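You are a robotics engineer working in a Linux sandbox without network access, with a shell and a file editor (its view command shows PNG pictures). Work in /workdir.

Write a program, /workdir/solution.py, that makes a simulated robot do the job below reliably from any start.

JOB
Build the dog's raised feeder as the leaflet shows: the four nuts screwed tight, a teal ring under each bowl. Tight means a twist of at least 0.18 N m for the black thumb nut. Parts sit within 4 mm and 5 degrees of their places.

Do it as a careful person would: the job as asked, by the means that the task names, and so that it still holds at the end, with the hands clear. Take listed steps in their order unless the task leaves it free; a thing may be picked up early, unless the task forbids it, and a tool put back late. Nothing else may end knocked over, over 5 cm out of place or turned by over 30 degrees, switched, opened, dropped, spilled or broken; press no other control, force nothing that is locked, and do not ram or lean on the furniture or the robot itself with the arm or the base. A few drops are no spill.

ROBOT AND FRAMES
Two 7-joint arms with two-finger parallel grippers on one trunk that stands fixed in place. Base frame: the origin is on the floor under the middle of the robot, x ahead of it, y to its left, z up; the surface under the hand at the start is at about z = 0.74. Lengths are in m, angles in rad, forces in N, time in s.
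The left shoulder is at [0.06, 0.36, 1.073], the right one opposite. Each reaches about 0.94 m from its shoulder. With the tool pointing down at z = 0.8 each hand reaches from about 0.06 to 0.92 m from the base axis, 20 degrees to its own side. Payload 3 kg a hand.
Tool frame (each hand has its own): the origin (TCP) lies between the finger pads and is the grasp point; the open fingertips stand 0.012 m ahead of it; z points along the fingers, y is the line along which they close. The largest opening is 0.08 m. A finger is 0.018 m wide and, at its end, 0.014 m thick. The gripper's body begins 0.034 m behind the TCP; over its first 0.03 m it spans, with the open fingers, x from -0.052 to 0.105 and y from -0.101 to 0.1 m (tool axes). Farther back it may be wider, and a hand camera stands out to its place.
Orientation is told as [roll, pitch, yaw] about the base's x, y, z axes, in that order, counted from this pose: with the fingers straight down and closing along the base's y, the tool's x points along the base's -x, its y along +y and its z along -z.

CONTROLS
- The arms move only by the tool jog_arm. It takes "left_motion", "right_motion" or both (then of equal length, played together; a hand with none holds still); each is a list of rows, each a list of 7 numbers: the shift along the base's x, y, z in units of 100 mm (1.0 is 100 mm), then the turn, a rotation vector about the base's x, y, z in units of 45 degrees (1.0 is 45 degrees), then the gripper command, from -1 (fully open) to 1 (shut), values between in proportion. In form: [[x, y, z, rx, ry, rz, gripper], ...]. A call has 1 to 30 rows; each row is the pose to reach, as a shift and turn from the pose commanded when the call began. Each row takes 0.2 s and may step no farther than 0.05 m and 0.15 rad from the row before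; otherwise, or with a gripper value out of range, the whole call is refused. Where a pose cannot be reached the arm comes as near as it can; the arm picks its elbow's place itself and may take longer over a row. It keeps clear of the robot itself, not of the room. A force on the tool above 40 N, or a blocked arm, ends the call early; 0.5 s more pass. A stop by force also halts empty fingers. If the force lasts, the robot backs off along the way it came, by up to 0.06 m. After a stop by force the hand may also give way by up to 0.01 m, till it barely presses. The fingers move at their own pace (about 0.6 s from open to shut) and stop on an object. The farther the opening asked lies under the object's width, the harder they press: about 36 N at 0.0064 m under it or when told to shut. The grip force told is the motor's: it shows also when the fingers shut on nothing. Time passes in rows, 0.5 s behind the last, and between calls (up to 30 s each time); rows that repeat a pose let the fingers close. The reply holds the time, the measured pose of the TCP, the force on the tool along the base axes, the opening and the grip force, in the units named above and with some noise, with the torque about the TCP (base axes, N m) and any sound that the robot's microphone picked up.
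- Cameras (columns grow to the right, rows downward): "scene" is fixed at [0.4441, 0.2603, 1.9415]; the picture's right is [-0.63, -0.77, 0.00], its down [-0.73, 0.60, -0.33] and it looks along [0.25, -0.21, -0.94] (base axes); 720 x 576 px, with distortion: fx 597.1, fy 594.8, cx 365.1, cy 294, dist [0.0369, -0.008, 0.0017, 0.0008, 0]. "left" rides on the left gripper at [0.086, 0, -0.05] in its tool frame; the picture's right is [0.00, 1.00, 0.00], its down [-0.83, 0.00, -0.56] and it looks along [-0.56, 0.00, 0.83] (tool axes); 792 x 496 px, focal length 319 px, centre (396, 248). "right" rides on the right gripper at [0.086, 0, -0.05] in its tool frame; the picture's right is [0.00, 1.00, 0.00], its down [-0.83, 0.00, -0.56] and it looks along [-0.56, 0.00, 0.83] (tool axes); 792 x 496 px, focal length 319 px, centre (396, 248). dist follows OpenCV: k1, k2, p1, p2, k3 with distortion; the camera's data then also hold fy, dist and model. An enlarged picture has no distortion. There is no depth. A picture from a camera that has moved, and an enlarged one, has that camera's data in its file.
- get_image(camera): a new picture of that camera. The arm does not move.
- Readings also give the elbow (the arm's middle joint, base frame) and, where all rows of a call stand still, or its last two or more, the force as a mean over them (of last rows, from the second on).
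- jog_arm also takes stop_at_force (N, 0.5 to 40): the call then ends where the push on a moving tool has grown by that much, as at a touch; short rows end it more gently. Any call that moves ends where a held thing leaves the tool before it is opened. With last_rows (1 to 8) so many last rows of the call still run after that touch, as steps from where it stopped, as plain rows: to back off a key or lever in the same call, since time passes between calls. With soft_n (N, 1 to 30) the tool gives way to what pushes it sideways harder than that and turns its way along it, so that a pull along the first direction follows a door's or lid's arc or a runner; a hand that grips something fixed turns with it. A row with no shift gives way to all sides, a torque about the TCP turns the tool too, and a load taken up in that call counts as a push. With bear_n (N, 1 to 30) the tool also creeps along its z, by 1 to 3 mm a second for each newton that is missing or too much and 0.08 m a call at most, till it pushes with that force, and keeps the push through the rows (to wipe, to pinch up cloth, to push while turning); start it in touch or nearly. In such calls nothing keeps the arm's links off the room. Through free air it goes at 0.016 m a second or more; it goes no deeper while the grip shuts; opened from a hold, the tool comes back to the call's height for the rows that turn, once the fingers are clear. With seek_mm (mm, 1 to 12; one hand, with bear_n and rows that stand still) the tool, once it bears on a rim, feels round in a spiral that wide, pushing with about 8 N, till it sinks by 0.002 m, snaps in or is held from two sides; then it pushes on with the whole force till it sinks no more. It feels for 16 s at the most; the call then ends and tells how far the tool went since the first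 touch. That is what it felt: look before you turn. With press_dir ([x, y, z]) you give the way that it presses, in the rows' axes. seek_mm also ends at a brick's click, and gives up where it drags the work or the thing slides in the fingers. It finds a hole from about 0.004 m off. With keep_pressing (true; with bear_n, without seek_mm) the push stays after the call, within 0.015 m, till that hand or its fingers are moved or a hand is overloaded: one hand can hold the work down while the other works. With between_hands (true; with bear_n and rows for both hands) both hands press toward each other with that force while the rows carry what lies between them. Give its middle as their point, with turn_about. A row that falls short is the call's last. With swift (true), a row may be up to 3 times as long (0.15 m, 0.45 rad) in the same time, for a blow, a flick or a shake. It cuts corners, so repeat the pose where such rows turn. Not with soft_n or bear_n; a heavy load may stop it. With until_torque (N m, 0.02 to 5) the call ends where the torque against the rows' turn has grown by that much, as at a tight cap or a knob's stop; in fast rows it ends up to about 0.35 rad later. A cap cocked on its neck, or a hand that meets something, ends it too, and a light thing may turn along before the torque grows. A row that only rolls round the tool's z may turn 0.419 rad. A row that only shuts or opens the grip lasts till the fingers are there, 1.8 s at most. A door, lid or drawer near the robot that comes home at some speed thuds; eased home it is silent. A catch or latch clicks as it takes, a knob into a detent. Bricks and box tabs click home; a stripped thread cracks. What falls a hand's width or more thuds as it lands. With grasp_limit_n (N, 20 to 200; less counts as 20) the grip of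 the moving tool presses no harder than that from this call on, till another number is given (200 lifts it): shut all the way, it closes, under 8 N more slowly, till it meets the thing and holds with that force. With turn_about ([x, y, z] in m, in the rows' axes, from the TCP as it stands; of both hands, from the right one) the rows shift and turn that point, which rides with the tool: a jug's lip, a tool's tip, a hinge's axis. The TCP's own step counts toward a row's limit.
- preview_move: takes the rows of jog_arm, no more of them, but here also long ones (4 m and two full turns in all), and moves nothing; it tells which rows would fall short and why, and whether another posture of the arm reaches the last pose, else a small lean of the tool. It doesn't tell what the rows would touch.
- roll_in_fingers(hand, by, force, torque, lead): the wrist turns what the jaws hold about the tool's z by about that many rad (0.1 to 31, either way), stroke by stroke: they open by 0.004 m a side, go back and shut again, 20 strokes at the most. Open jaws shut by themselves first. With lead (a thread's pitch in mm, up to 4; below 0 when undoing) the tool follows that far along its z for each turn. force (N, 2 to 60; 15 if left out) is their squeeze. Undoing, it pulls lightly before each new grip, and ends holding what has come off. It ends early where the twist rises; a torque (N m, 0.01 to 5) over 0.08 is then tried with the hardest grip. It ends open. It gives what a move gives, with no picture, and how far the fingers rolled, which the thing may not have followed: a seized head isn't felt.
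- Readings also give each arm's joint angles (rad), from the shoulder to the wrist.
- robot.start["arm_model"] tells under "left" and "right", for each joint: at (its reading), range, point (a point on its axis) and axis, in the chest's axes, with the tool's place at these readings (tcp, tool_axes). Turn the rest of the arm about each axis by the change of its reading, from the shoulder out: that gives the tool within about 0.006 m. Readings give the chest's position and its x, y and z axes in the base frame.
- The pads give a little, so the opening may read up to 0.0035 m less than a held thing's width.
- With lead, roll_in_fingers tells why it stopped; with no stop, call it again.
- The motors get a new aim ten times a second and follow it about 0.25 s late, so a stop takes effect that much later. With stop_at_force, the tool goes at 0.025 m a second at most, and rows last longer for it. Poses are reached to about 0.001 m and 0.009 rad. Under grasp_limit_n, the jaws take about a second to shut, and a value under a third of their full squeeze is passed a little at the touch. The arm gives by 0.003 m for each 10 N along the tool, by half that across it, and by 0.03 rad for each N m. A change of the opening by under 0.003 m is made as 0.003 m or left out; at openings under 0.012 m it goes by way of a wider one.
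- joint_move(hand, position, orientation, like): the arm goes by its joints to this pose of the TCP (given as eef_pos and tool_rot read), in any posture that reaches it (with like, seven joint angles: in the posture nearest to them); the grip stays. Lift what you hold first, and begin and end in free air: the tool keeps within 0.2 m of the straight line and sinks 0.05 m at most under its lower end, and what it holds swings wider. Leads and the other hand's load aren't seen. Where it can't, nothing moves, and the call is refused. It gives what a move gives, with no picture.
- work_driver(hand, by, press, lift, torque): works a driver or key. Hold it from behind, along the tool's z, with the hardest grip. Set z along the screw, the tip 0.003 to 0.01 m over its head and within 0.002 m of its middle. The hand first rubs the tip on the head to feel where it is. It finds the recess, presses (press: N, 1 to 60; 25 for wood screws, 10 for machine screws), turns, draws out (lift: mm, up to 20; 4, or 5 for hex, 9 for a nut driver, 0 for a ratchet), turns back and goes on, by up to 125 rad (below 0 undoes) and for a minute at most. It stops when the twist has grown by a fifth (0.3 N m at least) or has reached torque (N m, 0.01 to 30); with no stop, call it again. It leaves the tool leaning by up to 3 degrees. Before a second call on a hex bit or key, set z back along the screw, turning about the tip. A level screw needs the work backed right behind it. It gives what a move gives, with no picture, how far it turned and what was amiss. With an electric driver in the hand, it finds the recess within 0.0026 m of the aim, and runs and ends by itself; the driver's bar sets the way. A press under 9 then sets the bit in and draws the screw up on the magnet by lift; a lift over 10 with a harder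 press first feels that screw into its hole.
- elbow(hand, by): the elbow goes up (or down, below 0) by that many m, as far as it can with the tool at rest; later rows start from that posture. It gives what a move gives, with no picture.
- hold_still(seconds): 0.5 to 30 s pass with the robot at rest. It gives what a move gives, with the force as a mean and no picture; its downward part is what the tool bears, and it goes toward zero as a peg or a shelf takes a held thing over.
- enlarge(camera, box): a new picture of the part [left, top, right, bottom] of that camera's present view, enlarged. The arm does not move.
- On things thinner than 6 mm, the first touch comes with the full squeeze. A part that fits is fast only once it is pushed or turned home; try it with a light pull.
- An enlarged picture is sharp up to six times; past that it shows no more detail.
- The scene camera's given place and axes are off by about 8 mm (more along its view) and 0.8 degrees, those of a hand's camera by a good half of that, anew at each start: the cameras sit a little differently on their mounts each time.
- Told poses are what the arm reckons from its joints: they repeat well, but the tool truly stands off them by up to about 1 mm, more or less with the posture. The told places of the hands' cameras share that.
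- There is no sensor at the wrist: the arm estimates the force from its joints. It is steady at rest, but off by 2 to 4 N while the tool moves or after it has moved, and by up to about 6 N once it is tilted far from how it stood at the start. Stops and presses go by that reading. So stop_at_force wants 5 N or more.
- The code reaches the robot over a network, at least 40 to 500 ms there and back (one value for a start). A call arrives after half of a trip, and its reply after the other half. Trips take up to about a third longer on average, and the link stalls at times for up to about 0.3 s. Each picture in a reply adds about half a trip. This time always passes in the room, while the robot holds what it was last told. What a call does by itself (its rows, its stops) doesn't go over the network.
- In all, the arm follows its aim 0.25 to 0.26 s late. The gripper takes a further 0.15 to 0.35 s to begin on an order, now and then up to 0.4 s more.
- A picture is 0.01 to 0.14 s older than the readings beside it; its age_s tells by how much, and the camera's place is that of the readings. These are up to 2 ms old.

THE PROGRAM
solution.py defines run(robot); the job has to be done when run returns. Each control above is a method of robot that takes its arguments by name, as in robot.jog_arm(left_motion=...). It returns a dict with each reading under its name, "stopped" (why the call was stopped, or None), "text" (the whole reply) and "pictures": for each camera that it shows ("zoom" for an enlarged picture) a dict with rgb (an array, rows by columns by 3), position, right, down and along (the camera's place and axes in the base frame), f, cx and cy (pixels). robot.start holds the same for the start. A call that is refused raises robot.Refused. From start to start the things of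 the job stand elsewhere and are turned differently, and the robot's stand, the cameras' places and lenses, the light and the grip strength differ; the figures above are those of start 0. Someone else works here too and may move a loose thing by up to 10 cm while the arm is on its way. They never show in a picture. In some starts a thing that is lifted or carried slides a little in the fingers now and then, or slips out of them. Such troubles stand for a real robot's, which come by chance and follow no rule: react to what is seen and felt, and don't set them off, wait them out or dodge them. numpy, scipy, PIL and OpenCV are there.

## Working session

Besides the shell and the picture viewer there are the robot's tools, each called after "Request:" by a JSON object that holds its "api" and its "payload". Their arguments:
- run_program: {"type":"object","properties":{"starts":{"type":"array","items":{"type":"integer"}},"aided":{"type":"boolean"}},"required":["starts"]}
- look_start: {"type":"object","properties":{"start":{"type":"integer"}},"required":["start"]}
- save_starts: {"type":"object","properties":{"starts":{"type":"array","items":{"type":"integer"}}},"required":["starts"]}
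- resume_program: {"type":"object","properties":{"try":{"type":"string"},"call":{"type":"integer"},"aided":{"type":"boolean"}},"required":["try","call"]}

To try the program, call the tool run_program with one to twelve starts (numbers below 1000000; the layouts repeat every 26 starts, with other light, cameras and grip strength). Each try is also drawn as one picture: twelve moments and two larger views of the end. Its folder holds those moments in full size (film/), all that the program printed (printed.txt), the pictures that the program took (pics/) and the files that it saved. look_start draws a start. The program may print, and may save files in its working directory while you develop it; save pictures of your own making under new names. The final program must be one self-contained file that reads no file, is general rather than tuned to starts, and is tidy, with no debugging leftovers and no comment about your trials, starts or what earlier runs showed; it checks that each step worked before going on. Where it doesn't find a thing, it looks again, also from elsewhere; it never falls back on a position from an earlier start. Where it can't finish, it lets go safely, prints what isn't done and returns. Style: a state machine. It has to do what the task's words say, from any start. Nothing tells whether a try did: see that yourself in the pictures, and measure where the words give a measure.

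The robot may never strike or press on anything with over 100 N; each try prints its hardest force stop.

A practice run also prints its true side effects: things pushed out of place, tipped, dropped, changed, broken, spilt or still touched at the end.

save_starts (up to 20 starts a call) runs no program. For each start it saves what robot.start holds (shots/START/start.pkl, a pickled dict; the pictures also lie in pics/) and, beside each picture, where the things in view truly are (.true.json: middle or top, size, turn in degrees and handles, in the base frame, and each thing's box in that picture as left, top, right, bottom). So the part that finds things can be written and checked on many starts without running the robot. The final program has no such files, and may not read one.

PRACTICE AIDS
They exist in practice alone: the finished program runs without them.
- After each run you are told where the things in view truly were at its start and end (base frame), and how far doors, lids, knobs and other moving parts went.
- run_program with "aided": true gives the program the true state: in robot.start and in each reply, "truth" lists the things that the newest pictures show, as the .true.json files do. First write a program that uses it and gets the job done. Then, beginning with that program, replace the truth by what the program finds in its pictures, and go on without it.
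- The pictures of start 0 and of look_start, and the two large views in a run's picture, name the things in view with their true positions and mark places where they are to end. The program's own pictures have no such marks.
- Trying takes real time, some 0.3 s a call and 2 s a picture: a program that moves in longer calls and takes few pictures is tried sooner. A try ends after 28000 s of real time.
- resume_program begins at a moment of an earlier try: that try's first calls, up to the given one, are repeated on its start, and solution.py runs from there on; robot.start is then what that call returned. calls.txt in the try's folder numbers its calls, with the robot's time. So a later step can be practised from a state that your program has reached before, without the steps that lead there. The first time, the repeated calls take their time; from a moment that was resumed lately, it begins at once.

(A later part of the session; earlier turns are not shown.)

```bash
cd /workdir/dev/src; cat c_parts.py
```

```text
# ---------------------------------------------------------------- the parts

TABLE, BOARD = 0.740, 0.748
BASE_TOP, PLATE_TOP, ROD_TIP = 0.7606, 0.8406, 0.859
RODS = [(-0.07, 0.16), (0.07, 0.16), (-0.07, -0.16), (0.07, -0.16)]
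HOLES = [(0, 0.078), (0, -0.078)]
HALF = np.array([0.09, 0.18])
ROD_TIPS = np.array([(*rod, ROD_TIP - BASE_TOP) for rod in RODS])
RISERS = np.array([(-0.126, 0.048, 0.014), (0.126, 0.048, 0.014)])


def tube(shape, outer, inner, low, high):
    for z, up in ((low, -1), (high, 1)):
        shape.rim(outer, z, 1, up).lid(inner, outer, z)
    return shape.barrel(outer, low, high)


def leg_shape():
    shape = tube(Shape("white"), 14.05 * MM, 0, -34.3 * MM, 34.3 * MM)
    return shape.rim(4.5 * MM, 35 * MM, 0, 1).rim(4.5 * MM, -35 * MM, 0, -1)


def nut_shape():
    shape = Shape("black", spacing=1.5 * MM)
    shape.rim(13.3 * MM, 9.8 * MM, 1, 1).lid(0, 13.3 * MM, 9.8 * MM).barrel(14.1 * MM, -4.3 * MM, 9 * MM)
    shape.rim(14 * MM, -4.3 * MM, 1, -1).lid(0, 14 * MM, -4.3 * MM)
    shape.rim(8.9 * MM, -9.8 * MM, 1, -1).barrel(8.9 * MM, -9.8 * MM, -4.3 * MM)
    return shape.rim(4.1 * MM, 10 * MM, 0, 1).rim(4.1 * MM, -10 * MM, 0, -1)


def ring_shape():
    shape = Shape("teal", [0.063 * way for way in (X, Y, -X, -Y)], 6 * MM)
    tube(shape, 69.9 * MM, 59 * MM, 5.6 * MM, 7.1 * MM)
    shape.rim(61.7 * MM, -7.3 * MM, 1, -1).lid(59 * MM, 61.7 * MM, -7.3 * MM)
    return shape.rim(59 * MM, 7.1 * MM, -1, 1).rim(59 * MM, -7.3 * MM, -1, -1)


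def bowl_shape():
    shape = Shape("grey", [0.062 * way + 0.024 * Z for way in (X, Y, -X, -Y)], 5 * MM)
    return shape.rim(67.2 * MM, 23.8 * MM, 0, 1).rim(56 * MM, 23.8 * MM, 0, 1)


def base_shape():
    marks = [(x, 0.8 * y, 0) for x, y in RODS] + [(*hole, 0) for hole in HOLES]
    return Shape("bamboo", marks, 5 * MM).slab(HALF, -16.7 * MM, 0)


def plate_shape():
    shape = Shape("bamboo", [(0, 0, 0)] + [(x, 0.85 * y, 0) for x, y in RODS], 5 * MM)
    shape.slab(HALF - 0.2 * MM, -9.8 * MM, 0)
    for hole in HOLES:
        shape.rim(63.7 * MM, 0, -1, 1, hole).rim(63.7 * MM, -9.8 * MM, -1, -1, hole)
        shape.lid(63.7 * MM, 90 * MM, 0, hole)
    for rod in RODS:
        shape.rim(4.65 * MM, 0, 0, 1, rod)
    return shape


def rod_shape():
    """The end of a rod, from its tip."""
    shape = Shape(spacing=0.8 * MM).barrel(3.9 * MM, -12 * MM, -1.5 * MM).lid(0, 2.9 * MM, 0)
    return shape.rim(2.9 * MM, 0, 0, 1).rim(3.9 * MM, -1.2 * MM, 1, 1)


def board_shape(half, rows):
    marks = grid([-0.9, 0, 0.9], rows, [0]) * [*half, 0]
    return Shape("grey", marks, 8 * MM).slab(np.array(half), -8 * MM, 0, 5 * MM)


def drum(radius, low, high):
    angles = span(0, 330, 30) * DEG
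    return np.array([(radius * np.cos(a), radius * np.sin(a), z) for a in angles for z in (low, high)])


def circles(*sizes):
    """Points on circles round the z axis, each given by its radius and its height in mm."""
    angles = span(0, 345, 15) * DEG
    return MM * np.array([(radius * np.cos(a), radius * np.sin(a), z) for radius, z in sizes for a in angles])


def block(half, thickness):
    return grid([-half[0], half[0]], [-half[1], half[1]], [-thickness, 0])


def standing(height, yaws=(0,)):
    return frame(height * Z) @ turn(Z, np.array(yaws) * DEG)


def lying(yaws):
    return standing(13.5 * MM, yaws) @ turn(Y, 90 * DEG)


def grips(place, tilts, slope=0.0, flips=(0,)):
    """Ways to hold a part: the tool's tilt from the part's axis (degrees), and its pose in the part's frame."""
    start = frame(place) @ turn(X, -slope)
    return [(min(abs(tilt), 360 - tilt), start @ turn(Z, flip * DEG) @ turn(Y, tilt * DEG) @ DOWN)
            for tilt in tilts for flip in flips]


def endwise(grip):
    """Whether the jaws close along the part's axis."""
    return abs(grip[2, 1]) > 0.7


END_GRIP = [(90, turn(X, 90 * DEG))]


@dataclass(eq=False)
class Kind:
    name: str
    count: int
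    shape: Shape
    body: np.ndarray      # corners of a hull round it
    stances: np.ndarray   # the poses in which it can rest on level ground at the origin
    step: float           # of the search grid
    sure: float           # the match that counts as found
    hollow: tuple = (0, -1)  # the distance of its round openings from the middle, and their radius
    seats: list = ()      # where it belongs, in the base's frame
    twins: np.ndarray = None  # the turns that leave it looking the same
    grips: list = ()
    width: float = 0.0    # between the shut jaws
    opening: float = 0.0  # of the jaws to take it and to let it go
    drop: float = 0.0     # it is let go this far above its seat
    underside: np.ndarray = None

    @property
    def radius(self):
        return self.body[:, 0].max()

    @property
    def slab(self):
        return len(self.body) == 8

    @property
    def small(self):
        return bool(self.radius < 0.02)

    @property
    def windows(self):
        (offset, radius), heights = self.hollow, self.body[:2, 2]
        return [drum(radius, *heights) + y * Y for y in {-offset, offset} if radius > 0]

    def jaws(self, hold):
        """The width between the shut jaws with this hold, and their opening to take it and let it go."""
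        more = np.ptp(self.body[:, 2]) - 2 * self.radius if endwise(inv(hold)) else 0
        return self.width + more, min(self.opening + max(more, 0), OPEN)


DOWN = frame(axes=np.diag([-1, 1, -1]))
SPINS = turn(Z, span(0, 350, 10) * DEG)
PARTS_HALF, BOWLS_HALF = (0.185, 0.145), (0.155, 0.155)

PARTS_BOARD = Kind("parts board", 1, board_shape(PARTS_HALF, [-0.9, -0.6]), block(PARTS_HALF, 8 * MM),
                   standing(8 * MM, span(-15, 15, 3)), 10 * MM, 0.4)
BOWL_BOARD = Kind("bowl board", 1, board_shape(BOWLS_HALF, [-0.9, 0, 0.9]), block(BOWLS_HALF, 8 * MM),
                  standing(8 * MM, span(-45, 41, 4)), 10 * MM, 0.4)
BASE = Kind("base", 1, base_shape(), block(HALF, 17 * MM), standing(BASE_TOP - TABLE, span(-24, 24, 3)),
            7 * MM, 0.5)
PLATE = Kind("top", 1, plate_shape(), block(HALF, 10 * MM), standing(24 * MM, span(-87, 90, 3)), 7 * MM, 0.45,
             hollow=(0.078, 63 * MM), seats=[(0, 0, 0.08)], twins=SPINS[::18], grips=grips(-4 * MM * Z, [0]),
             width=0.0277, opening=0.056, drop=1 * MM)
LEG = Kind("leg", 4, leg_shape(), drum(14 * MM, -35 * MM, 35 * MM),
           np.r_[standing(35 * MM), lying(span(0, 165, 15))], 4 * MM, 0.5,
           seats=[(*rod, 0.035) for rod in RODS], twins=np.r_[SPINS, turn(Y, np.pi) @ SPINS],
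           grips=grips(24 * MM * Z, span(-90, 90, 5)) + END_GRIP, width=0.0266, opening=0.042, drop=8 * MM)
NUT = Kind("nut", 4, nut_shape(), drum(14 * MM, -10 * MM, 10 * MM),
           np.r_[standing(10 * MM), standing(10 * MM) @ DOWN, lying(span(0, 330, 30))], 3 * MM, 0.5,
           seats=[(*rod, 0.0975) for rod in RODS], twins=SPINS,
           grips=grips(2.5 * MM * Z, span(-90, 90, 5)) + grips(-2.5 * MM * Z, span(95, 265, 5)) + END_GRIP,
           width=0.0268, opening=0.042, drop=1 * MM)
RING = Kind("ring", 2, ring_shape(), drum(70 * MM, -7 * MM, 7 * MM), standing(8 * MM), 4 * MM, 0.5,
            hollow=(0, 58 * MM), seats=[(*hole, 0.0752) for hole in HOLES], twins=SPINS,
            grips=grips((0, 0.0645, 0.0125), span(-30, 30, 10), flips=(0, 180)),
            width=0.0098, opening=0.036, drop=7 * MM, underside=circles((60.5, -7.3), (69, 5.6)))
BOWL = Kind("bowl", 2, bowl_shape(), np.r_[drum(68 * MM, 22 * MM, 24 * MM), drum(46 * MM, -24 * MM, 0)],
            standing(24.5 * MM), 3 * MM, 0.55, seats=[(*hole, 0.0615) for hole in HOLES], twins=SPINS,
            grips=grips((0, 0.054, 0.0105), span(-20, 20, 10), 12.6 * DEG, (0, 180)),
            width=0.004, opening=0.042, drop=28 * MM,
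            underside=circles((22, -24), (45, -24), (48, -12), (51, 0), (54, 12), (66, 22)))
FAINT = 0.25  # the match that counts for the top over the base, and for a nut tinted by the top's light
ORDER = (LEG, PLATE, NUT, RING, BOWL)
ROD = rod_shape()


def colour_at(kind, views, spots):
    """Above zero where the pictures have the thing's colour; NaN where none shows the spot."""
    total, seen = 0, 0
    for view in views:
        shown = view.shows(spots)
        total = total + shown * np.tanh(view.likeness(kind.shape.colour, view.project(spots)).min(-1))
        seen = seen + shown
    return np.where(seen > 0, total / np.maximum(seen, 1), np.nan)


def coloured(kind, views, poses):
    """Those of the poses at which the pictures have the thing's colour on most of its marks."""
    marks, misses = kind.shape.marks, np.zeros(len(poses))
    for mark in marks:
        value = colour_at(kind, views, at(poses) + poses[:, :3, :3] @ mark)
        misses += np.where(np.isnan(value), 0.4, value < 0)
        poses, misses = (values[misses <= len(marks) / 3] for values in (poses, misses))
    return poses


def promising(kind, views, places):
    """The poses on the ground at these places that have the thing's colour on its body and less of it around."""
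    found = []
    for stance in kind.stances:
        poses, limit = coloured(kind, views, shifted(stance, places)), 4000 if stance[2, 2] > 0.9 else 600
        if kind.small and len(poses) > limit:
            core = np.outer([-1, 0, 1], stance[:3, 2]) * (kind.body[1, 2] - 8 * MM)
            ways = carry(turn(Z, heading(squared(stance) @ turn(Y, 45 * DEG))), drum(1, 0, 0)[::4])
            border = core[(ways @ core.T + 1e-6 * np.array([0, 1, 0])).argmax(1)] + 24 * MM * ways
            inside, around = (np.nan_to_num([colour_at(kind, views, at(poses) + spot) for spot in spots]).mean(0)
                              for spots in (core, border))
            poses = poses[np.argsort(around - inside)[:limit]]
        found.append(poses)
    return np.concatenate(found)


def evidence(kind, poses, views, gap, stride=1):
    """The match of the outline at each pose, and for a leg or nut also that of the dark hole."""
    outline = match(kind.shape, poses, views, gap, stride)
    if not kind.small:
        return outline
    total, count = np.zeros((2, len(poses)))
    for view, end in itertools.product(views, (kind.body[0, 2], kind.body[1, 2])):
        spots = carry(poses, np.r_[[end * Z], drum(7 * MM, end, end)[::4]])
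        sight = at(view.eye) - spots[:, 0]
        facing = np.sign(end) * (unit(sight) * poses[:, :3, 2]).sum(1) > 0.5
        weight = facing * view.shows(spots).all(1) * (view.focal / norm(sight, axis=1)) ** 2
        light = sample(view.log, view.project(spots)).mean(-1)
        total += weight * np.tanh(np.maximum(light[:, 1:].min(1) - light[:, 0], 0) / 0.25)
        count += weight
    return np.where(count > 0, 0.65 * outline + 0.35 * total / (count + 1e-9), 0.85 * outline)


def settle(kind, pose, views, firm=False):
    """The fitted pose of a thing that rests near the given one, and how well it matches.
    Firm says that its height and lean are known well."""
    level = firm or kind.slab and kind is not PLATE
    tilt = 0.3 * DEG if level else 3 * DEG
    freedom = [10 * MM, 10 * MM, (0.5 if firm else 2 if level else 6) * MM, tilt, tilt, 8 * DEG]
    reaches = [4, 3, 2, 1.2, 0.8] if kind.small else [9, 7, 5, 3, 2, 1, 1]
    pose, found = fit(kind.shape, pose, views, freedom, MM * np.array(reaches))
    return pose, evidence(kind, pose[None], views, 1.5 * MM)[0] * (0.7 + 0.3 * found)


def settle_near(kind, poses, views, reach, firm=False):
    """The same for a thing that is shifted by up to the reach from one of these poses."""
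    poses = flat(shifted(poses, grid(*[span(-reach, reach, reach / 4)] * 2, [0])[:, None]))
    return settle(kind, poses[evidence(kind, poses, views, 0.2 * reach, 3).argmax()], views, firm)


def best_fit(kind, fits, views):
    """The best of these fits. The top or a lying leg that matches poorly may be propped up on something."""
    pose, score = max(fits, key=itemgetter(1))
    if kind is PLATE and FAINT < score < 0.7:
        slants = turn(SPINS[::6, :3, 0] * 6 * DEG)
        poses = flat(shifted(pose @ slants, np.array([0, 12 * MM])[:, None, None] * Z))
        return max(fits + [settle(kind, slanted, views) for slanted in poses], key=itemgetter(1))
    if kind is not LEG or quarters(pose) != 1 or score > 0.75:
        return pose, score
    spots = frame(grid(*at(pose)[:2, None], [TABLE, BOARD]))[:, None]
    ways = flat(spots @ turn(Z, heading(squared(pose) @ turn(Y, -90 * DEG)) + span(-7, 7, 7) * DEG))
    propped = []
    for pitch in np.array([-34, -24, -14, 14, 24, 34]) * DEG:
        height = kind.body[1, 2] * abs(np.sin(pitch)) + kind.radius * np.cos(pitch)
        propped.append(settle_near(kind, ways @ frame(height * Z) @ turn(Y, 90 * DEG + pitch), views, 12 * MM))
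    other, better = max(propped, key=itemgetter(1))
    possible = carry(other, kind.body)[:, 2].min() > TABLE - 5 * MM
    return (other, better) if possible and better > max(score, kind.sure) + 0.1 else (pose, score)


def cover(views, kind, pose):
    """Tells the views what a thing hides."""
    corners = carry(pose, kind.body)
    for view, face in itertools.product(views, (0, 1) if kind.windows else (0,)):
        view.hide(corners, corners[:, 2].max() - 1.2 * MM, [carry(pose, window[face::2]) for window in kind.windows])


def search(kind, views, poses, count, sure):
    """The best fits, up to a count, of things that are at or near some of these poses.
    For a leg or nut it goes on past a fair match, in case there is a better one."""
    def near(pose, distance):
        return norm(at(poses) - at(pose), axis=1) < distance

    views = [view.copy() for view in views]
    if len(poses) > 1500:
        rough = evidence(kind, poses, views, kind.step, len(kind.shape.edges) // 30 | 1)
        poses = poses[np.argsort(-rough)[:1500]]
    scores, found = evidence(kind, poses, views, 0.7 * kind.step, 3), []
    for _ in range(count + (7 if kind.small else 3)):
        if sum(score > sure + 0.15 * kind.small for _, score in found) == count or not (scores > 0.2).any():
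            break
        here, fits = near(poses[scores.argmax()], max(kind.radius, 40 * MM)), []
        while len(fits) < (8 if kind.small else 4) and (scores[here] > 0.6 * max([0.3] + [s for _, s in fits])).any():
            best = poses[(scores * here).argmax()]
            fits.append(settle(kind, best, views))
            scores[near(best, (1.6 if kind.small else 2.5) * kind.step) & (poses[:, :3, 2] @ best[:3, 2] > 0.98)] = 0
        pose, score = best_fit(kind, fits, views)
        scores[near(pose, 1.7 * kind.radius)] = 0
        if score > sure:
            found.append((pose, score))
            cover(views, kind, pose)
            changed = near(pose, 0.12) & (scores > 0) & (count > 1)
            scores[changed] = evidence(kind, poses[changed], views, 0.7 * kind.step, 3)
    return sorted(found, key=itemgetter(1), reverse=True)[:count]


def find_hold(kind, hold, views, margin):
    """Where a part truly sits in the fingers. It may have slid straight down; that it has moved
    otherwise between the pads is believed if this fits better by the margin."""
    tool, tilt = views[0].tool, (0.5 if kind.small else 2) * DEG
    side, fits = (0.7 if kind.small else 3) * MM, []
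    drops = span(0, 12, 1) * MM
    slides = grid(span(-9, 9, 3) * MM, [0], span(-6, 12, 3) * MM, span(-24, 24, 6) * DEG)
    for poses, sizes, freedom, pivot in (
            (shifted(tool @ hold, -drops[:, None] * Z), drops,
             [side, side, 2 * MM, tilt, tilt, tilt], frame(at(tool))),
            (tool @ frame(slides[:, :3]) @ turn(Y, slides[:, 3]) @ hold, norm(slides * [1, 1, 1, 0.05], axis=1),
             [3 * MM, MM, 3 * MM, tilt, 4 * DEG, tilt], tool)):
        best = poses[(match(kind.shape, poses, views, 1.5 * MM, 3) - 8 * sizes).argmax()]
        fits.append(fit(kind.shape, best, views, freedom, MM * np.array([3, 2, 1.2, 0.8, 0.5]), pivot))
    pose, found = fits[bool(fits[1][1] > fits[0][1] + margin)]
    return inv(tool) @ pose if found > 0.35 else hold


def find_rod(tip, view):
    """Where the tip of a rod is seen near a point: that point if the picture leaves it open, None
    if no rod is there. Its plain end face tells the tip from the turns of the thread."""
    poses = frame(tip + grid(*[span(-7, 7, 0.7)] * 2, [0]) * MM)
    faces = carry(poses, drum(2.1 * MM, 0, 0))
    shown, mottle = view.shows(faces).all(1), sample(view.log, view.project(faces)).mean(-1).std(1)
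    scores = shown * (match(ROD, poses, [view], 0.6 * MM) - 2 * mottle)
    pose, found = fit(ROD, poses[scores.argmax()], [view], [2 * MM, 2 * MM, 0.2 * MM, 0, 0, 0],
                      MM * np.array([1, 0.6, 0.4]))
    if scores.max() > 0.6 and found > 0.76 and unit(at(view.eye) - tip)[2] > 0.3:
        return at(pose)
    return None if scores.max() < 0.4 and shown.mean() > 0.7 else tip


def find_slab(slab, views, spot):
    """The level pose of the base or the top, most exact near a spot; None if it is not seen."""
    freedom = [5 * MM, 5 * MM, 0.5 * MM, 0.1 * DEG, 0.1 * DEG, 1.5 * DEG]
    if sum(view.trace(slab.kind.shape, slab.pose[None])[-1].sum() for view in views) < 30:
        return slab.pose
    pose, found = fit(slab.kind.shape, slab.pose, views, freedom, MM * np.array([7, 5, 3, 2]))
    piece = slab.kind.shape.around(carry(inv(pose), spot[None]), 0.11)
    pose, near = fit(piece, pose, views, freedom[:5] + [0.3 * DEG], MM * np.array([5, 3, 2, 1, 0.7]), frame(spot))
    return frame((*at(pose)[:2], at(slab.pose)[2])) @ turn(Z, heading(pose)) if max(found, near) > 0.36 else None


def find_seated(kind, seat, views):
    """Whether the pictures show a part in this seat, and not just cocked over it."""
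    shifts = MM * grid(*[span(-6, 6, 2)] * 2, [0, -3.5, -7] if kind is NUT else [0])
    poses, tilt = shifted(seat, shifts), DEG if kind.small else 4 * DEG
    if kind is RING:
        cocked = turn(SPINS[::3, :3, 0] * 5.8 * DEG)
        poses = np.r_[poses, flat(shifted(seat @ cocked, (shifts[::2] + 6 * MM * Z)[:, None]))]
    best = poses[match(kind.shape, poses, views, 1.5 * MM, 3).argmax()]
    freedom = [2 * MM, 2 * MM, MM if kind.small else 3 * MM, tilt, tilt, DEG]
    pose, _ = fit(kind.shape, best, views, freedom, MM * np.array([4, 3, 2, 1.2, 0.8]))
    off = at(pose) - at(seat)
    placed = norm(off[:2]) < 9 * MM and (kind.small or off[2] < 4 * MM and lean(pose) < 3.5 * DEG)
    steel = kind is not BOWL or (colour_at(kind, views, carry(pose, kind.shape.marks)) < 0).sum() < 2
    enough = FAINT if kind in (PLATE, NUT) else 0.5
    return placed and steel and match(kind.shape, pose[None], views, 1.5 * MM)[0] > enough
```

```bash
cd /workdir/dev/src; cat d_plan.py
```

```text
# ---------------------------------------------------------------- room and reach

@dataclass(eq=False)
class Part:
    kind: Kind
    pose: np.ndarray
    seat: int = None  # which of its kind's seats it is in
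    tries: int = 0    # how often a nut has been screwed
    down: bool = False
    tight: bool = False


def columns(parts):
    """The room that the parts take, as upright columns with rounded corners: rows of x, y, heading,
    half length, half width, corner radius, the offset and the radius of openings, top."""
    rows, solid = [], Kind.hollow
    for part in parts:
        kind, pose = part.kind, part.pose
        top, way = carry(pose, kind.body)[:, 2].max(), heading(pose)
        if kind.slab:
            rows.append((*at(pose)[:2], way, *kind.body[-1, :2], 0, *kind.hollow, top))
        else:
            x, y = pose[:2, 2] * kind.body[:, 2].max()
            rows.append((*at(pose)[:2], np.arctan2(y, x), np.hypot(x, y), 0, kind.radius, *kind.hollow, top))
        if kind is BASE:
            rows += [(x, y, 0, 0, 0, 4 * MM, *solid, z) for x, y, z in carry(pose, ROD_TIPS)]
        if kind is PARTS_BOARD:
            rows += [(x, y, way, 7 * MM, 0.092, 0, *solid, z) for x, y, z in carry(pose, RISERS)]
    return np.reshape(rows, (-1, 9))


def beside(points, column, hollow=False):
    """The level distance of points from a column, with its openings or without; below zero inside it."""
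    x, y, way, length, width, radius, offset, opening, _ = column
    spot = (points[..., 0] - x + 1j * (points[..., 1] - y)) * np.exp(-1j * way)
    distance = corner_distance(abs(spot.real) - length, abs(spot.imag) - width) - radius
    if hollow and opening > 0:
        return np.maximum(distance, opening - np.hypot(spot.real, abs(spot.imag) - offset))
    return distance


def corner_distance(a, b):
    return np.hypot(np.maximum(a, 0), np.maximum(b, 0)) + np.minimum(np.maximum(a, b), 0)


def ground(points, obstacles):
    """The height of what lies under each point."""
    level = np.full(points.shape[:-1], TABLE)
    for column in obstacles:
        level = np.where(beside(points, column, True) < 0, np.maximum(level, column[-1]), level)
    return level


def clearance(points, radii, obstacles, enough=30 * MM):
    """For each set of balls, its least distance from the obstacles. The height of a bare point
    (a fingertip) is well known, and so counts three times."""
    worth, bottoms = np.where(radii > 0, 1, 3), points[..., 2] - radii
    least = np.minimum(((points[..., 2] - TABLE) * worth - radii).min(1), enough)
    for column in obstacles:
        sets, balls = np.nonzero((bottoms < column[-1] + enough) & (least[:, None] > 3 * MM))
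        near = points[sets, balls]
        distance = corner_distance(beside(near, column, True), (near[:, 2] - column[-1]) * worth[balls])
        np.minimum.at(least, sets, distance - radii[balls])
    return least


def balls(x, y, z, radius):
    """Balls (x, y, z, radius) that fill a box given in mm."""
    middles = [span(low + radius, high - radius, 1.2 * radius) for low, high in (x, y, z)]
    return MM * grid(*middles, [radius])


HAND = np.concatenate([
    balls((-24, 24), (-104, 104), (-64, -32), 10), balls((-32, 32), (-104, 104), (-112, -58), 17),
    balls((-55, -26), (-20, 20), (-83, -40), 8), balls((72, 110), (-23, 23), (-83, -45), 19),
    balls((25, 85), (-14, 14), (-96, -68), 14), balls((-30, 30), (-100, 100), (-160, -100), 30),
    balls((-46, 46), (-46, 46), (-290, -90), 46)])
FINGER = MM * np.array([(x, y, z) for x in (-9, 0, 9) for y, z in (
    (0, 12), (7, 12), (14, 12), (15, 3), (16, -6), (22, -14), (27, -22), (29, -30))])
SHOULDERS = {"left": np.array([0.06, 0.36, 1.073]), "right": np.array([0.06, -0.36, 1.073])}
SIDES = {"left": 1, "right": -1}


WRIST = MM * np.array([(0, y, 0, 52) for y in (-80, -50, -20, 10, 38)]
                      + [(x, -90, 0, 36) for x in (-50, -80, -110, -140)])


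def wrist(hand, tools):
    """The wrist's pose at these poses of the tool: x leads away from the shoulder, y along its joint."""
    along = tools[:, :3, 2]
    flange = at(tools) - 0.207 * along
    joint = unit(np.cross(flange - SHOULDERS[hand], along))
    place = flange - 0.088 * np.cross(along, joint)
    way = unit(place - SHOULDERS[hand])
    return frame(place, np.stack([way, joint, np.cross(way, joint)], -1))


def hand_clearance(hand, tools, opening, obstacles):
    fingers = np.concatenate(both_fingers(FINGER, opening))
    points = [carry(tools, np.r_[HAND[:, :3], fingers]), carry(wrist(hand, tools), WRIST[:, :3])]
    return clearance(np.concatenate(points, 1), np.r_[HAND[:, 3], 0 * fingers[:, 0], WRIST[:, 3]], obstacles)


def coordinates(hand, tools):
    """Tool poses as place, swing of the fingers away from straight down, roll about them as the
    wrist counts it, and the bearing from the shoulder."""
    along, out = tools[..., :3, 2], at(tools) - SHOULDERS[hand]
    swing = unit(np.cross(-Z, along)) * np.arccos(np.clip(-along[..., 2:], -1, 1))
    bearing, middle = np.arctan2(out[..., 1], out[..., 0]), -45 * DEG * SIDES[hand]
    roll = wrapped(heading(inv(turn(swing)) @ tools @ DOWN) - bearing - middle) + middle
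    return at(tools), swing, roll, bearing


def strain(hand, tools):
    """How near the arm comes to its limits at each pose; infinite beyond them."""
    wrists = wrist(hand, tools)
    length, way = norm(at(wrists) - SHOULDERS[hand], axis=1), wrists[:, :3, 0]
    elbow = np.arccos(np.clip((length ** 2 + 0.0475) / (0.786 * length), -1, 1))
    bend = np.arccos(np.clip((way * tools[:, :3, 2]).sum(1), -1, 1)) - elbow + 21 * DEG
    roll = SIDES[hand] * coordinates(hand, tools)[2]
    slack = np.array([(0.7205 - length) / (10 * MM), bend / (12 * DEG),
                      (164 * DEG - abs(roll + 45 * DEG)) / (30 * DEG), -tools[:, 2, 2] / 0.2 - 2])
    cost = (np.maximum(slack, 0.1) ** -2).sum(0) + 0.1 * abs(roll)
    return np.where((slack > 0.3).all(0), cost, np.inf)


def easiest(hand, tools, extra, opening, obstacles):
    """The index and cost of the tool pose that is best for reach, for room and for an extra cost."""
    lowest = at(tools)[:, 2] + (tools[:, 2, :3] @ HAND[:, :3].T - HAND[:, 3]).min(1)
    able = np.flatnonzero((lowest > TABLE + 3 * MM) & (tools[:, 2, 2] < -0.4))
    best, least = 0, np.inf
    if not len(able):
        return best, least
    floor = np.full(len(tools), np.inf)
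    floor[able] = extra[able] + (strain(hand, tools[able]) + strain(hand, shifted(tools[able], 0.08 * Z))) / 2
    nearby = [column for column in obstacles if beside(at(tools[0]), column) < 0.35]
    for some in np.array_split(np.argsort(floor), len(tools) // 32 + 1):
        some = some[floor[some] < least]
        if not len(some):
            break
        room = hand_clearance(hand, tools[some], opening, nearby)
        cost = floor[some] + np.where(room > 3 * MM, (12 * MM / np.maximum(room, MM)) ** 2, np.inf)
        if cost.min() < least:
            best, least = some[cost.argmin()], cost.min()
    return best, least


# ---------------------------------------------------------------- plans

UPRIGHT_REACH = 0.79
MIDDLE = 0.74  # between the table's near edge and the end of the reach
RAISES = MM * np.array([0, 2, 4, 6, 8])


@dataclass(eq=False)
class Transfer:
    """One hand takes a part and puts it down at a target."""
    cost: float
    hand: str
    part: Part
    pick: np.ndarray    # the tool's pose
    hold: np.ndarray    # the part's pose in the tool's frame
    put: np.ndarray     # the tool's pose
    target: Part
    misses: int = 0

    @property
    def onto_rods(self):
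        return self.target.seat is not None and self.part.kind in (LEG, PLATE, NUT)


def cheapest(plans):
    return min(filter(None, plans), key=lambda plan: plan.cost, default=None)


@dataclass(eq=False)
class Bench:
    """What is known of the things on the table, and how to move them."""
    parts: list = field(default_factory=list)
    spoiled: list = field(default_factory=list)  # poses of the tool that led to trouble
    walls: list = field(default_factory=list)    # as columns

    def loose(self, *kinds):
        return [part for part in self.parts if part.kind in kinds and part.seat is None]

    def seated(self, *kinds):
        return [part for part in self.parts if part.kind in kinds and part.seat is not None]

    def missing(self, kind):
        return kind.count - len(self.loose(kind) + self.seated(kind))

    @property
    def base(self):
        return self.loose(BASE)[0]

    def apart(self, kind, poses):
        """Whether a thing at each pose would be another one than those known of its kind."""
        places = np.reshape([at(part.pose) for part in self.parts if part.kind is kind], (-1, 3))
        return (norm(at(poses)[..., None, :] - places, axis=-1) > 18 * MM).all(-1)

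    def seat(self, kind, number):
        return Part(kind, self.base.pose @ frame(kind.seats[number]), number)

    def free_seats(self, kind):
        taken = [part.seat for part in self.seated(kind)]
        return [self.seat(kind, number) for number in range(kind.count) if number not in taken]

    def nut_to_screw(self):
        """A nut that has just been put on; once all are on, each that is not yet tight in turn."""
        due = [nut for nut in self.seated(NUT) if not nut.tight and not (nut.tries and self.free_seats(NUT))]
        return min(due, key=lambda nut: nut.tries, default=None)

    def obstacles(self, without=None):
        return columns([part for part in self.parts if part is not without])

    def surroundings(self, part):
        """What the hand that moves this part has to keep clear of."""
        return [*self.obstacles(part), *self.walls]

    def changed(self, old, new):
        return replace(self, parts=[part for part in self.parts if part is not old] + [new])

    def move_base(self, pose):
        change = pose @ inv(self.base.pose)
        for part in [self.base, *self.seated(*ORDER)]:
            part.pose = change @ part.pose

    def shortfall(self):
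        """How far the base has to come nearer for a hand to stand upright over each rod."""
        tips = carry(self.base.pose, ROD_TIPS)
        limits = [x + np.sqrt(np.maximum(UPRIGHT_REACH ** 2 - (tips[:, 1] - y) ** 2, 0))
                  for x, y, _ in SHOULDERS.values()]
        distance = (tips[:, 0] - np.max(limits, 0)).max()
        return distance if distance > 6 * MM else 0.0

    def drawn_base(self):
        return Part(BASE, shifted(self.base.pose, -self.shortfall() * X))

    def in_the_way(self, part):
        return beside(carry(part.pose, part.kind.body), columns([self.drawn_base()])[0]).min() < 8 * MM

    def with_top_on(self):
        """The bench as it will be when the base is near and carries the legs and the top."""
        later = Bench(self.loose(PARTS_BOARD, BOWL_BOARD, NUT, RING, BOWL) + [self.drawn_base()], [], self.walls)
        later.parts += [seat for kind in (LEG, PLATE, NUT) for seat in later.free_seats(kind)]
        return later

    def wariness(self, tools):
        """An extra cost for poses like those that led to trouble, at whatever height; three times bars them."""
        misfits = (tools - bad for bad in self.spoiled)
        times = sum((norm(at(misfit)[:, :2], axis=1) < 0.02) & (norm(misfit[:, :3, :3], axis=(1, 2)) < 0.3)
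                    for misfit in misfits)
        return np.where(times < 3, 4.0 * times, np.inf)

    def takings(self, part, grips, ideal):
        """The ways to take a part, first those whose tilt is nearest to the ideal one: the grip's cost,
        the whole cost, the hand, the tool's pose and the part's pose in the tool's frame.
        A lying nut may be taken askew: the jaws turn it straight."""
        kind, obstacles = part.kind, self.surroundings(part)
        grips = sorted([(((tilt - ideal) / 30) ** 2 + 3 * endwise(grip), grip) for tilt, grip in grips],
                       key=itemgetter(0))
        skews = np.array([0, -25, 25] if kind is NUT and quarters(part.pose) == 1 else [0]) * DEG
        turned = frame(at(part.pose)) @ turn(Z, skews)[:, None] @ frame(-at(part.pose))
        twins = flat(turned @ (part.pose if kind.slab else squared(part.pose)) @ kind.twins)
        askew = np.repeat(skews != 0, len(kind.twins))
        shorts, ups = grid([0, 8 * MM, 13 * MM][:2 + kind.small], RAISES[:2] if kind is RING else RAISES).T[..., None]
        for (price, grip), hand in itertools.product(grips, HANDS):
            level = abs((twins @ grip)[:, 2, 1]) < 0.42
            tools = twins[level] @ grip
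            picks = flat(shifted(tools, ups[..., None] * Z - shorts[..., None] * tools[:, :3, 2] * [1, 1, 0]))
            extra = np.ravel(ups / (10 * MM) + shorts / (5 * MM) + 8 * askew[level]) + self.wariness(picks)
            best, cost = easiest(hand, picks, extra, kind.jaws(inv(grip))[1], obstacles)
            if np.isfinite(cost):
                yield price, price + cost, hand, picks[best], inv(picks[best]) @ twins[level][best % len(tools)]

    def giving(self, hand, part, hold, target, near, loyalty=0.1):
        """The cost and the tool's pose for putting a held part at its target, rolled little from near.
        A nut that is only put aside may be let go on a slant: it tips into its stance."""
        kind, aside = part.kind, target.seat is None
        drops = RAISES / 2 + MM if aside else kind.drop + RAISES * (5 if kind is LEG else 1)
        steps, slants = grid(range(len(drops)), [0, -1, 1] if aside and kind is NUT else [0]).T
        puts = target.pose @ kind.twins @ inv(hold) @ turn(Y, slants * 20 * DEG)[:, None]
        puts = flat(shifted(puts, (drops[steps] + 2.5 * MM * abs(slants))[:, None, None] * Z))
        rolling = abs(coordinates(hand, puts)[2] - coordinates(hand, near)[2])
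        dropping = steps * (0.5 if kind is LEG else 2) + 5 * abs(slants)
        extra = np.repeat(dropping, len(kind.twins)) + loyalty * rolling + self.wariness(puts)
        best, cost = easiest(hand, puts, extra, kind.jaws(hold)[1], self.surroundings(part))
        return cost, puts[best]

    def retreat(self, plan, height):
        """The tool's pose to lift a part to. A leg or nut could roll away if it fell, so it goes up
        on a slant toward the middle of the table, as far as there is room."""
        kind, straight, obstacles = plan.part.kind, above(plan.pick, height), self.surroundings(plan.part)
        inward = np.clip(MIDDLE - at(straight)[0], -0.15, 0.15)
        core = np.outer(span(-1, 1, 0.5), Z) * (kind.body[1, 2] - 7 * MM)
        for share, aside in grid([1, 0.7, 0.4], [0, -0.4, 0.4, -0.8, 0.8]) if kind.small else ():
            goal = shifted(straight, inward * share * (X + aside * Y))
            way = shifted(plan.pick, np.outer(span(0.1, 1, 0.03), at(goal) - at(plan.pick)))
            room = np.r_[hand_clearance(plan.hand, way, kind.jaws(plan.hold)[0], obstacles),
                         clearance(carry(way @ plan.hold, core), np.full(len(core), 16 * MM), obstacles)]
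            if room.min() > 5 * MM and np.isfinite(strain(plan.hand, way)).all():
                return goal
        return straight

    def transfers(self, part, targets, slack=np.inf, ideal=0):
        """For each target the best way to move the part there, or None; it stops looking when
        no grip is left that could come within the slack of the best way of all."""
        plans, costs = [None] * len(targets), np.full(len(targets), np.inf)
        for price, taking, hand, pick, hold in self.takings(part, part.kind.grips if targets else [], ideal):
            if price + 1 > min(costs.max(), costs.min() + slack):
                break
            for index in np.flatnonzero(taking + 0.5 < np.minimum(costs, costs.min() + slack)):
                giving, put = self.giving(hand, part, hold, targets[index], pick)
                if taking + giving < costs[index]:
                    costs[index] = taking + giving
                    plans[index] = Transfer(costs[index], hand, part, pick, hold, put, targets[index])
        return plans

    def handy(self, part):
        """Whether a leg or nut is easy to take with a hand that leans: to reach far, or to right the part."""
        tilt = (30, 45, 135)[quarters(part.pose)]
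        leaning = [grip for grip in part.kind.grips if grip[0] == tilt]
        return any(cost < (3.5 if tilt == 30 else 7) for _, cost, *_ in self.takings(part, leaning, tilt))

    def ready(self, part):
        """Whether a leg or nut can go on from where it is: into a seat, or to be righted further."""
        seats = self.free_seats(part.kind)
        if (quarters(part.pose) or not seats) and self.handy(part):
            return True
        return any(self.transfers(part, seats, slack=0))

    def mounting(self, kind):
        """The easiest transfer of the best pairing of loose parts and free seats.
        What lies on the frame goes first."""
        seats = self.free_seats(kind)
        table = [self.transfers(part, seats) for part in self.loose(kind)]
        pairings = ([plans[seat] for plans, seat in zip(table, order)]
                    for order in itertools.permutations(range(len(seats)), len(table)))
        plans = min(pairings, key=lambda plans: sum(min(plan.cost, 50) if plan else 60 for plan in plans))
        high = [plan for plan in plans if plan and at(plan.part.pose)[2] > PLATE_TOP - 25 * MM]
        return cheapest(high or plans)

    def spots(self, part, board, later):
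        """Places on a board to put a part down, now and for later; the roomiest first."""
        inner, level = board.kind.body[-1, :2] - 0.7 * part.kind.radius - 12 * MM, at(board.pose)[2]
        points = carry(board.pose, grid(*(span(-half, half, 6 * MM) for half in inner), [0]))
        things = np.r_[self.obstacles(part), later.obstacles(part)]
        room = np.min([beside(points, thing) - 0.5 * (thing[-1] - level) - part.kind.radius
                       for thing in things if thing[-1] > level + 4 * MM], 0)
        merit = np.minimum(room, 25 * MM) - 0.05 * abs(points[:, 0] - 0.68)
        while room.max() > 0:
            best = points[np.where(room > 0, merit, -1).argmax()]
            room[norm(points - best, axis=1) < 30 * MM] = 0
            yield best

    def parking(self, part, later, hinders=False):
        """A transfer of a leg or nut to a place where it will be ready later, as near upright as can be.
        One that is upright and ready where it is stays there, unless it hinders."""
        def suits(pose):
            target = Part(kind, pose)
            level = np.ptp(ground(carry(pose, 1.2 * kind.body), obstacles)) < 2 * MM
            return level and later.changed(part, target).ready(target)

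        kind, now, obstacles = part.kind, quarters(part.pose), self.obstacles(part)
        spots = [list(itertools.islice((spot for spot in self.spots(part, board, later)
                                        if suits(frame(spot) @ kind.stances[0])), 8))
                 for board in self.loose(PARTS_BOARD, BOWL_BOARD, BASE)]
        for wanted in range(max(now - 1, 0), now + (hinders or not later.ready(part))):
            poses = [frame(spot) @ stance for some in spots for spot in some[:3 if wanted == 1 else 8]
                     for stance in kind.stances if quarters(stance) == wanted]
            targets = [Part(kind, pose) for pose in poses if not wanted or suits(pose)]
            plan = cheapest(self.transfers(part, targets, slack=0, ideal=45 * (now + wanted)))
            if plan:
                return plan
        return None

    def next_transfer(self):
        """The transfer to do next. Nuts that the base or the top would get in the way of move first."""
        kind = next(kind for kind in ORDER if self.free_seats(kind))
        plans = []
        if kind in (LEG, PLATE):
            later = self.with_top_on()
            plans = [self.parking(nut, later) for nut in self.loose(NUT) if not later.handy(nut)]
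        if kind is not PLATE or not any(plans) and not self.shortfall():
            plans.append(self.mounting(kind))
        plan = cheapest(plans)
        if self.shortfall() and kind in (LEG, PLATE):
            blocked = any(map(self.in_the_way, self.loose(LEG, NUT)))
            if plan is None and kind is LEG and blocked:
                return cheapest(self.parking(leg, self) for leg in self.loose(LEG) if self.in_the_way(leg))
            return plan if plan and (blocked or plan.cost < 4) else None
        if plan is None and kind is PLATE:
            return cheapest(self.parking(nut, later, hinders=True) for top in self.loose(PLATE)
                            for nut in self.loose(NUT) if norm(at(nut.pose) - at(top.pose)) < 0.08)
        return plan or cheapest(self.parking(part, self) for part in self.loose(kind) if kind.small)
```

```bash
cd /workdir/dev/src; cat d_scan.py e_rig.py
```

```text
# ---------------------------------------------------------------- taking stock

AREA = (0.53, 1.0), (-0.58, 0.66)


def resting(kind, pose, floor):
    """The pose made to rest squarely on the floor."""
    stance = kind.stances[abs(lean(kind.stances) - lean(pose)).argmin()]
    righting = turn(unit(np.cross(Z, pose[:3, 2])), lean(stance) - lean(pose))
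    return frame((*at(pose)[:2], floor + at(stance)[2])) @ righting @ frame(axes=pose[:3, :3])


def levelled(kind, pose, floor):
    """The pose made to rest squarely on the floor, as far as it nearly does."""
    square = resting(kind, pose, floor)
    if abs(lean(square) - lean(pose)) > (10 if kind.small else 1.2) * DEG:
        return pose
    return square if abs(at(square)[2] - at(pose)[2]) < 4 * MM else above(square, at(pose)[2])


def floors(kind, bench, points):
    """The height of the ground that a thing of this kind would rest on at each point."""
    if kind.slab:
        return np.full(len(points), BOARD if kind is PLATE else TABLE)
    level = ground(points, columns([part for part in bench.parts if part.kind.slab]))
    return level if kind.small else np.maximum(level, BOARD)


def find_near(part, bench, views):
    """The pose of a loose part that is within some mm of where it was seen, and how well it matches.
    A leg or nut may turn out to be in another stance."""
    kind, floor = part.kind, floors(part.kind, bench, at(part.pose)[None])[0]
    best_of = functools.partial(settle_near, kind, views=views, reach=8 * MM, firm=True)
    fits = [settle(kind, part.pose, views, firm=True), best_of(part.pose), best_of(resting(kind, part.pose, floor))]
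    if kind.small:
        others = map(best_of, frame((*at(part.pose)[:2], floor)) @ kind.stances)
        fits += [(pose, score - 0.05) for pose, score in others if score > kind.sure + 0.05]
    pose, score = best_fit(kind, fits, views)
    return levelled(kind, pose, floor), score


def landings(kind, obstacles):
    """For each place, the pose in which a ring or bowl would lie lowest on the things there."""
    xs, ys = (span(*limits, kind.step) for limits in AREA)
    places, margin = grid(xs, ys, [0]), int(kind.radius / kind.step) + 4
    relief = np.float32(ground(places, obstacles)).reshape(len(xs), len(ys))
    shifts = sliding_window_view(np.pad(relief, margin, constant_values=TABLE), relief.shape)
    axes = [way * tilt * DEG for tilt in (3, 6, 10, 15, 20, 26, 33, 41, 50) for way in SPINS[::2, :3, 0]]
    tilts, heights = turn(np.array([0 * X] + axes)), []
    for points in np.float32(carry(tilts, kind.underside)):
        rows, cols = np.rint(points[:, :2] / kind.step).astype(int).T + margin
        heights.append((shifts[rows, cols] - points[:, 2, None, None]).max(0).ravel())
    return shifted(tilts[np.argmin(heights, 0)], places + np.outer(np.min(heights, 0), Z))


def find_loose(kind, bench, views, known):
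    """Adds to the bench the loose things of a kind: first where they were, then anywhere on the
    ground, then fallen onto other things."""
    def add(fits):
        for pose, _ in fits:
            if bench.missing(kind) and bench.apart(kind, pose):
                bench.parts.append(Part(kind, levelled(kind, pose, floors(kind, bench, at(pose)[None])[0])))
                cover(views, kind, pose)

    for memory in known.loose(kind) + known.seated(kind):
        pose, score = best_fit(kind, [settle(kind, memory.pose, views)], views)
        if score > (0.65 if kind is PLATE else kind.sure + 0.05):
            add([(pose, score)])
    if bench.missing(kind):
        places = grid(*(span(*limits, kind.step) for limits in AREA), [0])
        places[:, 2] = floors(kind, bench, places)
        if kind is PLATE:
            places = np.r_[places, places - 13 * MM * Z]
        solid = (BASE, PARTS_BOARD) if kind.slab else (BOWL, LEG, NUT, kind)
        for column in columns(bench.loose(*solid) + bench.seated(*solid)):
            places = places[beside(places, column) > 10 * MM]
        add(search(kind, views, promising(kind, views, places), bench.missing(kind), kind.sure))
    if bench.missing(kind) and known.parts and kind.underside is not None:
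        unseen = [part for part in known.parts if part.kind is not kind and bench.missing(part.kind)]
        poses = coloured(kind, views, landings(kind, columns(bench.parts + unseen)))
        add(search(kind, views, poses[bench.apart(kind, poses)], bench.missing(kind), kind.sure + 0.12))


def find_in_seats(kind, bench, views, known):
    """Adds to the bench the things of a kind that are in their seats. A nut that was screwed down,
    and a ring with a bowl over it, are still there."""
    for seat in bench.free_seats(kind):
        was = next((part for part in known.seated(kind) if part.seat == seat.seat), None)
        bowls = columns(bench.loose(BOWL) + bench.seated(BOWL))
        hidden = kind is RING and any(beside(at(seat.pose), bowl) < 20 * MM for bowl in bowls)
        if was and (hidden or was.down) or find_seated(kind, seat.pose, views):
            bench.parts.append(replace(was or seat, pose=seat.pose))
            cover(views, kind, seat.pose)


def find_walls(views):
    """The wall on the left, where the table's brown gives way to grey, as a column with a margin."""
    xs, ys = span(0.56, 0.9, 0.02), span(0.56, 0.88, 4 * MM)
    grey = np.nan_to_num(colour_at(PARTS_BOARD, views, grid(xs, ys, [TABLE]))).reshape(len(xs), -1).mean(0)
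    rises = np.correlate(grey, np.repeat([-1, 1], 8)) / 8
    return [(MIDDLE, ys[rises.argmax() + 7] + 0.1, 0, 1, 0.12, 0, *Kind.hollow, 2)] if rises.max() > 0.35 else []


def find_frame(known, views):
    """A bench with the base, and with the top and the legs under it if the top is on."""
    bench = Bench([], known.spoiled, find_walls(views) or known.walls)
    if len(known.seated(LEG)) == LEG.count:
        bare = [view.copy() for view in views]
        for part in known.seated(NUT, RING, BOWL):
            cover(bare, part.kind, part.pose)
        tops = [settle(PLATE, known.seat(PLATE, 0).pose, bare)]
        if tops[0][1] < FAINT and known.seated(PLATE):
            places = grid(*(span(*limits, PLATE.step) for limits in AREA), [PLATE_TOP - 24 * MM])
            tops = search(PLATE, views, promising(PLATE, views, places), 1, FAINT)
        for pose, score in tops:
            if score > FAINT and abs(at(pose)[2] - PLATE_TOP) < 8 * MM and lean(pose) < 3.5 * DEG:
                yaw = heading(known.base.pose) + wrapped(2 * (heading(pose) - heading(known.base.pose))) / 2
                bench.parts = [Part(BASE, frame((*at(pose)[:2], BASE_TOP)) @ turn(Z, yaw))]
                bench.parts += bench.free_seats(LEG) + bench.free_seats(PLATE)
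                cover(views, PLATE, pose)
                return bench
    find_loose(BASE, bench, views, known)
    return bench


def recognise(known, views):
    """A new bench from the pictures, helped by what was known before."""
    bench = find_frame(known, views)
    if not bench.parts:
        return bench
    top_on = bench.seated(PLATE)
    find_in_seats(NUT if top_on else LEG, bench, views, known)
    for kind in (PLATE, BOWL, RING, PARTS_BOARD, BOWL_BOARD, LEG, NUT):
        if top_on and kind in (BOWL, RING):
            find_in_seats(kind, bench, views, known)
        find_loose(kind, bench, views, known)
    return bench


# ---------------------------------------------------------------- the robot

FINGER_WHITE = np.concatenate(both_fingers(MM * grid([9], span(11.5, 13, 0.5), span(-4, 7, 1)), OPEN))


class Trouble(Exception):
    """A step did not go as planned."""


def between(hand, start, goal, shares):
    """Poses on the straight way, rolling the way round that the wrist allows."""
    a, b = (np.r_[place, swing, roll + bearing]
            for place, swing, roll, bearing in (coordinates(hand, pose) for pose in (start, goal)))
    steps = a + np.outer(shares, b - a)
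    return frame(steps[:, :3]) @ turn(steps[:, 3:6]) @ turn(Z, steps[:, 6]) @ DOWN


def steps_needed(hand, start, goal, speed):
    way = between(hand, start, goal, span(0, 1, 0.1))
    turning = max(norm(turn_between(a, b)) for a, b in zip(way, way[1:])) / 0.1
    return max(norm(at(goal) - at(start)) / (0.2 * speed), turning / 0.14)


def eased(steps):
    """Shares of the way that start and end gently and grow by 1 / steps at most."""
    for count in itertools.count(1):
        sizes = np.minimum(0.4 * np.minimum(np.arange(count, 0, -1), np.arange(1, count + 1)), 1)
        if sizes.sum() >= steps:
            return np.cumsum(sizes) / sizes.sum()


class Rig:
    """Both arms with their cameras."""

    def __init__(self, robot):
        self.robot, self.now = robot, robot.start
        self.aim = {hand: self.tool(hand) for hand in HANDS}
        self.jaws = dict.fromkeys(HANDS, OPEN)
        self.lenses = {}

    def read(self, hand, what):
        return np.asarray(self.now[f"{hand}_{what}"], float)

    def tool(self, hand):
        axes = Rotation.from_euler("xyz", self.read(hand, "tool_rot")).as_matrix()
        return frame(self.read(hand, "eef_pos"), axes) @ DOWN

    def rows(self, hand, poses):
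        start, twist, rows = self.aim[hand], np.zeros(3), []
        for pose in poses:
            short = turn_between(start, pose)
            twist = min(short, short - 2 * np.pi * unit(short), key=lambda way: norm(way - twist))
            shift, jaws = at(pose) - at(start), 1 - 2 * self.jaws[hand] / OPEN
            rows.append([*map(float, np.r_[shift / 0.1, twist / (45 * DEG), jaws])])
        return rows

    def act(self, control, aims, **arguments):
        """Runs a control and keeps track of the poses commanded. Returns why it stopped, if it did."""
        self.now = getattr(self.robot, control)(**arguments)
        stopped = self.now["stopped"]
        for hand, aim in aims.items():
            tool = self.tool(hand)
            arrived = norm(at(tool) - at(aim)) < 2.5 * MM and norm(turn_between(aim, tool)) < 0.025
            self.aim[hand] = between(hand, aim, tool, [0.3])[0] if arrived and not stopped else tool
        return stopped

    def jog(self, paths, **options):
        rows = {f"{hand}_motion": self.rows(hand, path) for hand, path in paths.items()}
        return self.act("jog_arm", {hand: path[-1] for hand, path in paths.items()}, **rows, **options)

    def move(self, goals, speed=0.24, **options):
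        """Takes hands straight to their goals. Returns whether a touch that was watched for ended it."""
        shares = eased(max(steps_needed(hand, self.aim[hand], goal, speed) for hand, goal in goals.items()))
        paths = {hand: between(hand, self.aim[hand], goal, shares) for hand, goal in goals.items()}
        for first in range(0, len(shares), 30):
            stopped = self.jog({hand: path[first:first + 30] for hand, path in paths.items()}, **options)
            if stopped and "as much as was asked" in stopped:
                return True
            if stopped:
                raise Trouble(stopped)
        return False

    def grip(self, hands, opening):
        self.jaws.update(dict.fromkeys(hands, opening))
        self.jog({hand: [self.aim[hand]] for hand in hands})

    def screw(self, hand, torque):
        """Turns the nut between the fingers down its thread. Returns the twist at which that ended."""
        for _ in range(5):
            self.now = self.robot.roll_in_fingers(hand=hand, by=31, force=15, torque=torque, lead=1.25)
            self.aim[hand], stopped = self.tool(hand), self.now["stopped"]
            if stopped:
                slipped_at = re.search(r"slip.* ([\d.]+) N m", stopped)
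                return torque if "rose to the torque" in stopped else float(slipped_at[1]) if slipped_at else 0.0
        return 0.0

    def unwind(self, hand, goal):
        """Goes to an upright pose nearby, and back to the arm's posture at the start."""
        self.act("joint_move", {hand: goal}, hand=hand, position=at(goal).tolist(),
                 orientation=[0, 0, float(heading(goal @ DOWN))], like=list(self.robot.start[f"{hand}_joint angles"]))

    def view(self, hand, picture):
        view = View(picture, *self.lenses[hand])
        for corners in np.concatenate(both_fingers(FINGER_BLOCKS, self.read(hand, "width"))):
            view.hide(carry(view.tool, corners))
        return view

    def look(self, hand):
        return self.view(hand, self.robot.get_image(camera=hand)["pictures"][hand])

    def enlarge(self, hand, view, points, border=10):
        """An enlarged picture of the part of the hand's present view that holds these points."""
        pixels = view.project(points)
        low, high = pixels.min(0) - border, pixels.max(0) + border
        size = view.size * np.clip(((high - low) / view.size).max(), 1 / 6, 1)
        corner = np.clip((low + high - size) / 2, 0, view.size - size)
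        box = [int(value) for value in (*corner, *(corner + size))]
        return self.robot.enlarge(camera=hand, box=box)["pictures"]["zoom"]

    def calibrate(self, hand):
        """Finds how the hand's camera sits and its colour cast, from its open fingers."""
        view = View(self.robot.get_image(camera=hand)["pictures"][hand])
        mount, _ = find_mount([view], OPEN)
        view.eye = view.tool @ mount
        zooms = [View(self.enlarge(hand, view, carry(view.tool, edges.reshape(-1, 3))))
                 for edges in both_fingers(FINGER_EDGES, OPEN)]
        mount, found = find_mount(zooms + [view], OPEN, mount)
        view.eye = view.tool @ mount
        self.lenses[hand] = mount, np.median(sample(view.tint(), view.project(carry(view.tool, FINGER_WHITE))), 0)
        return found
```

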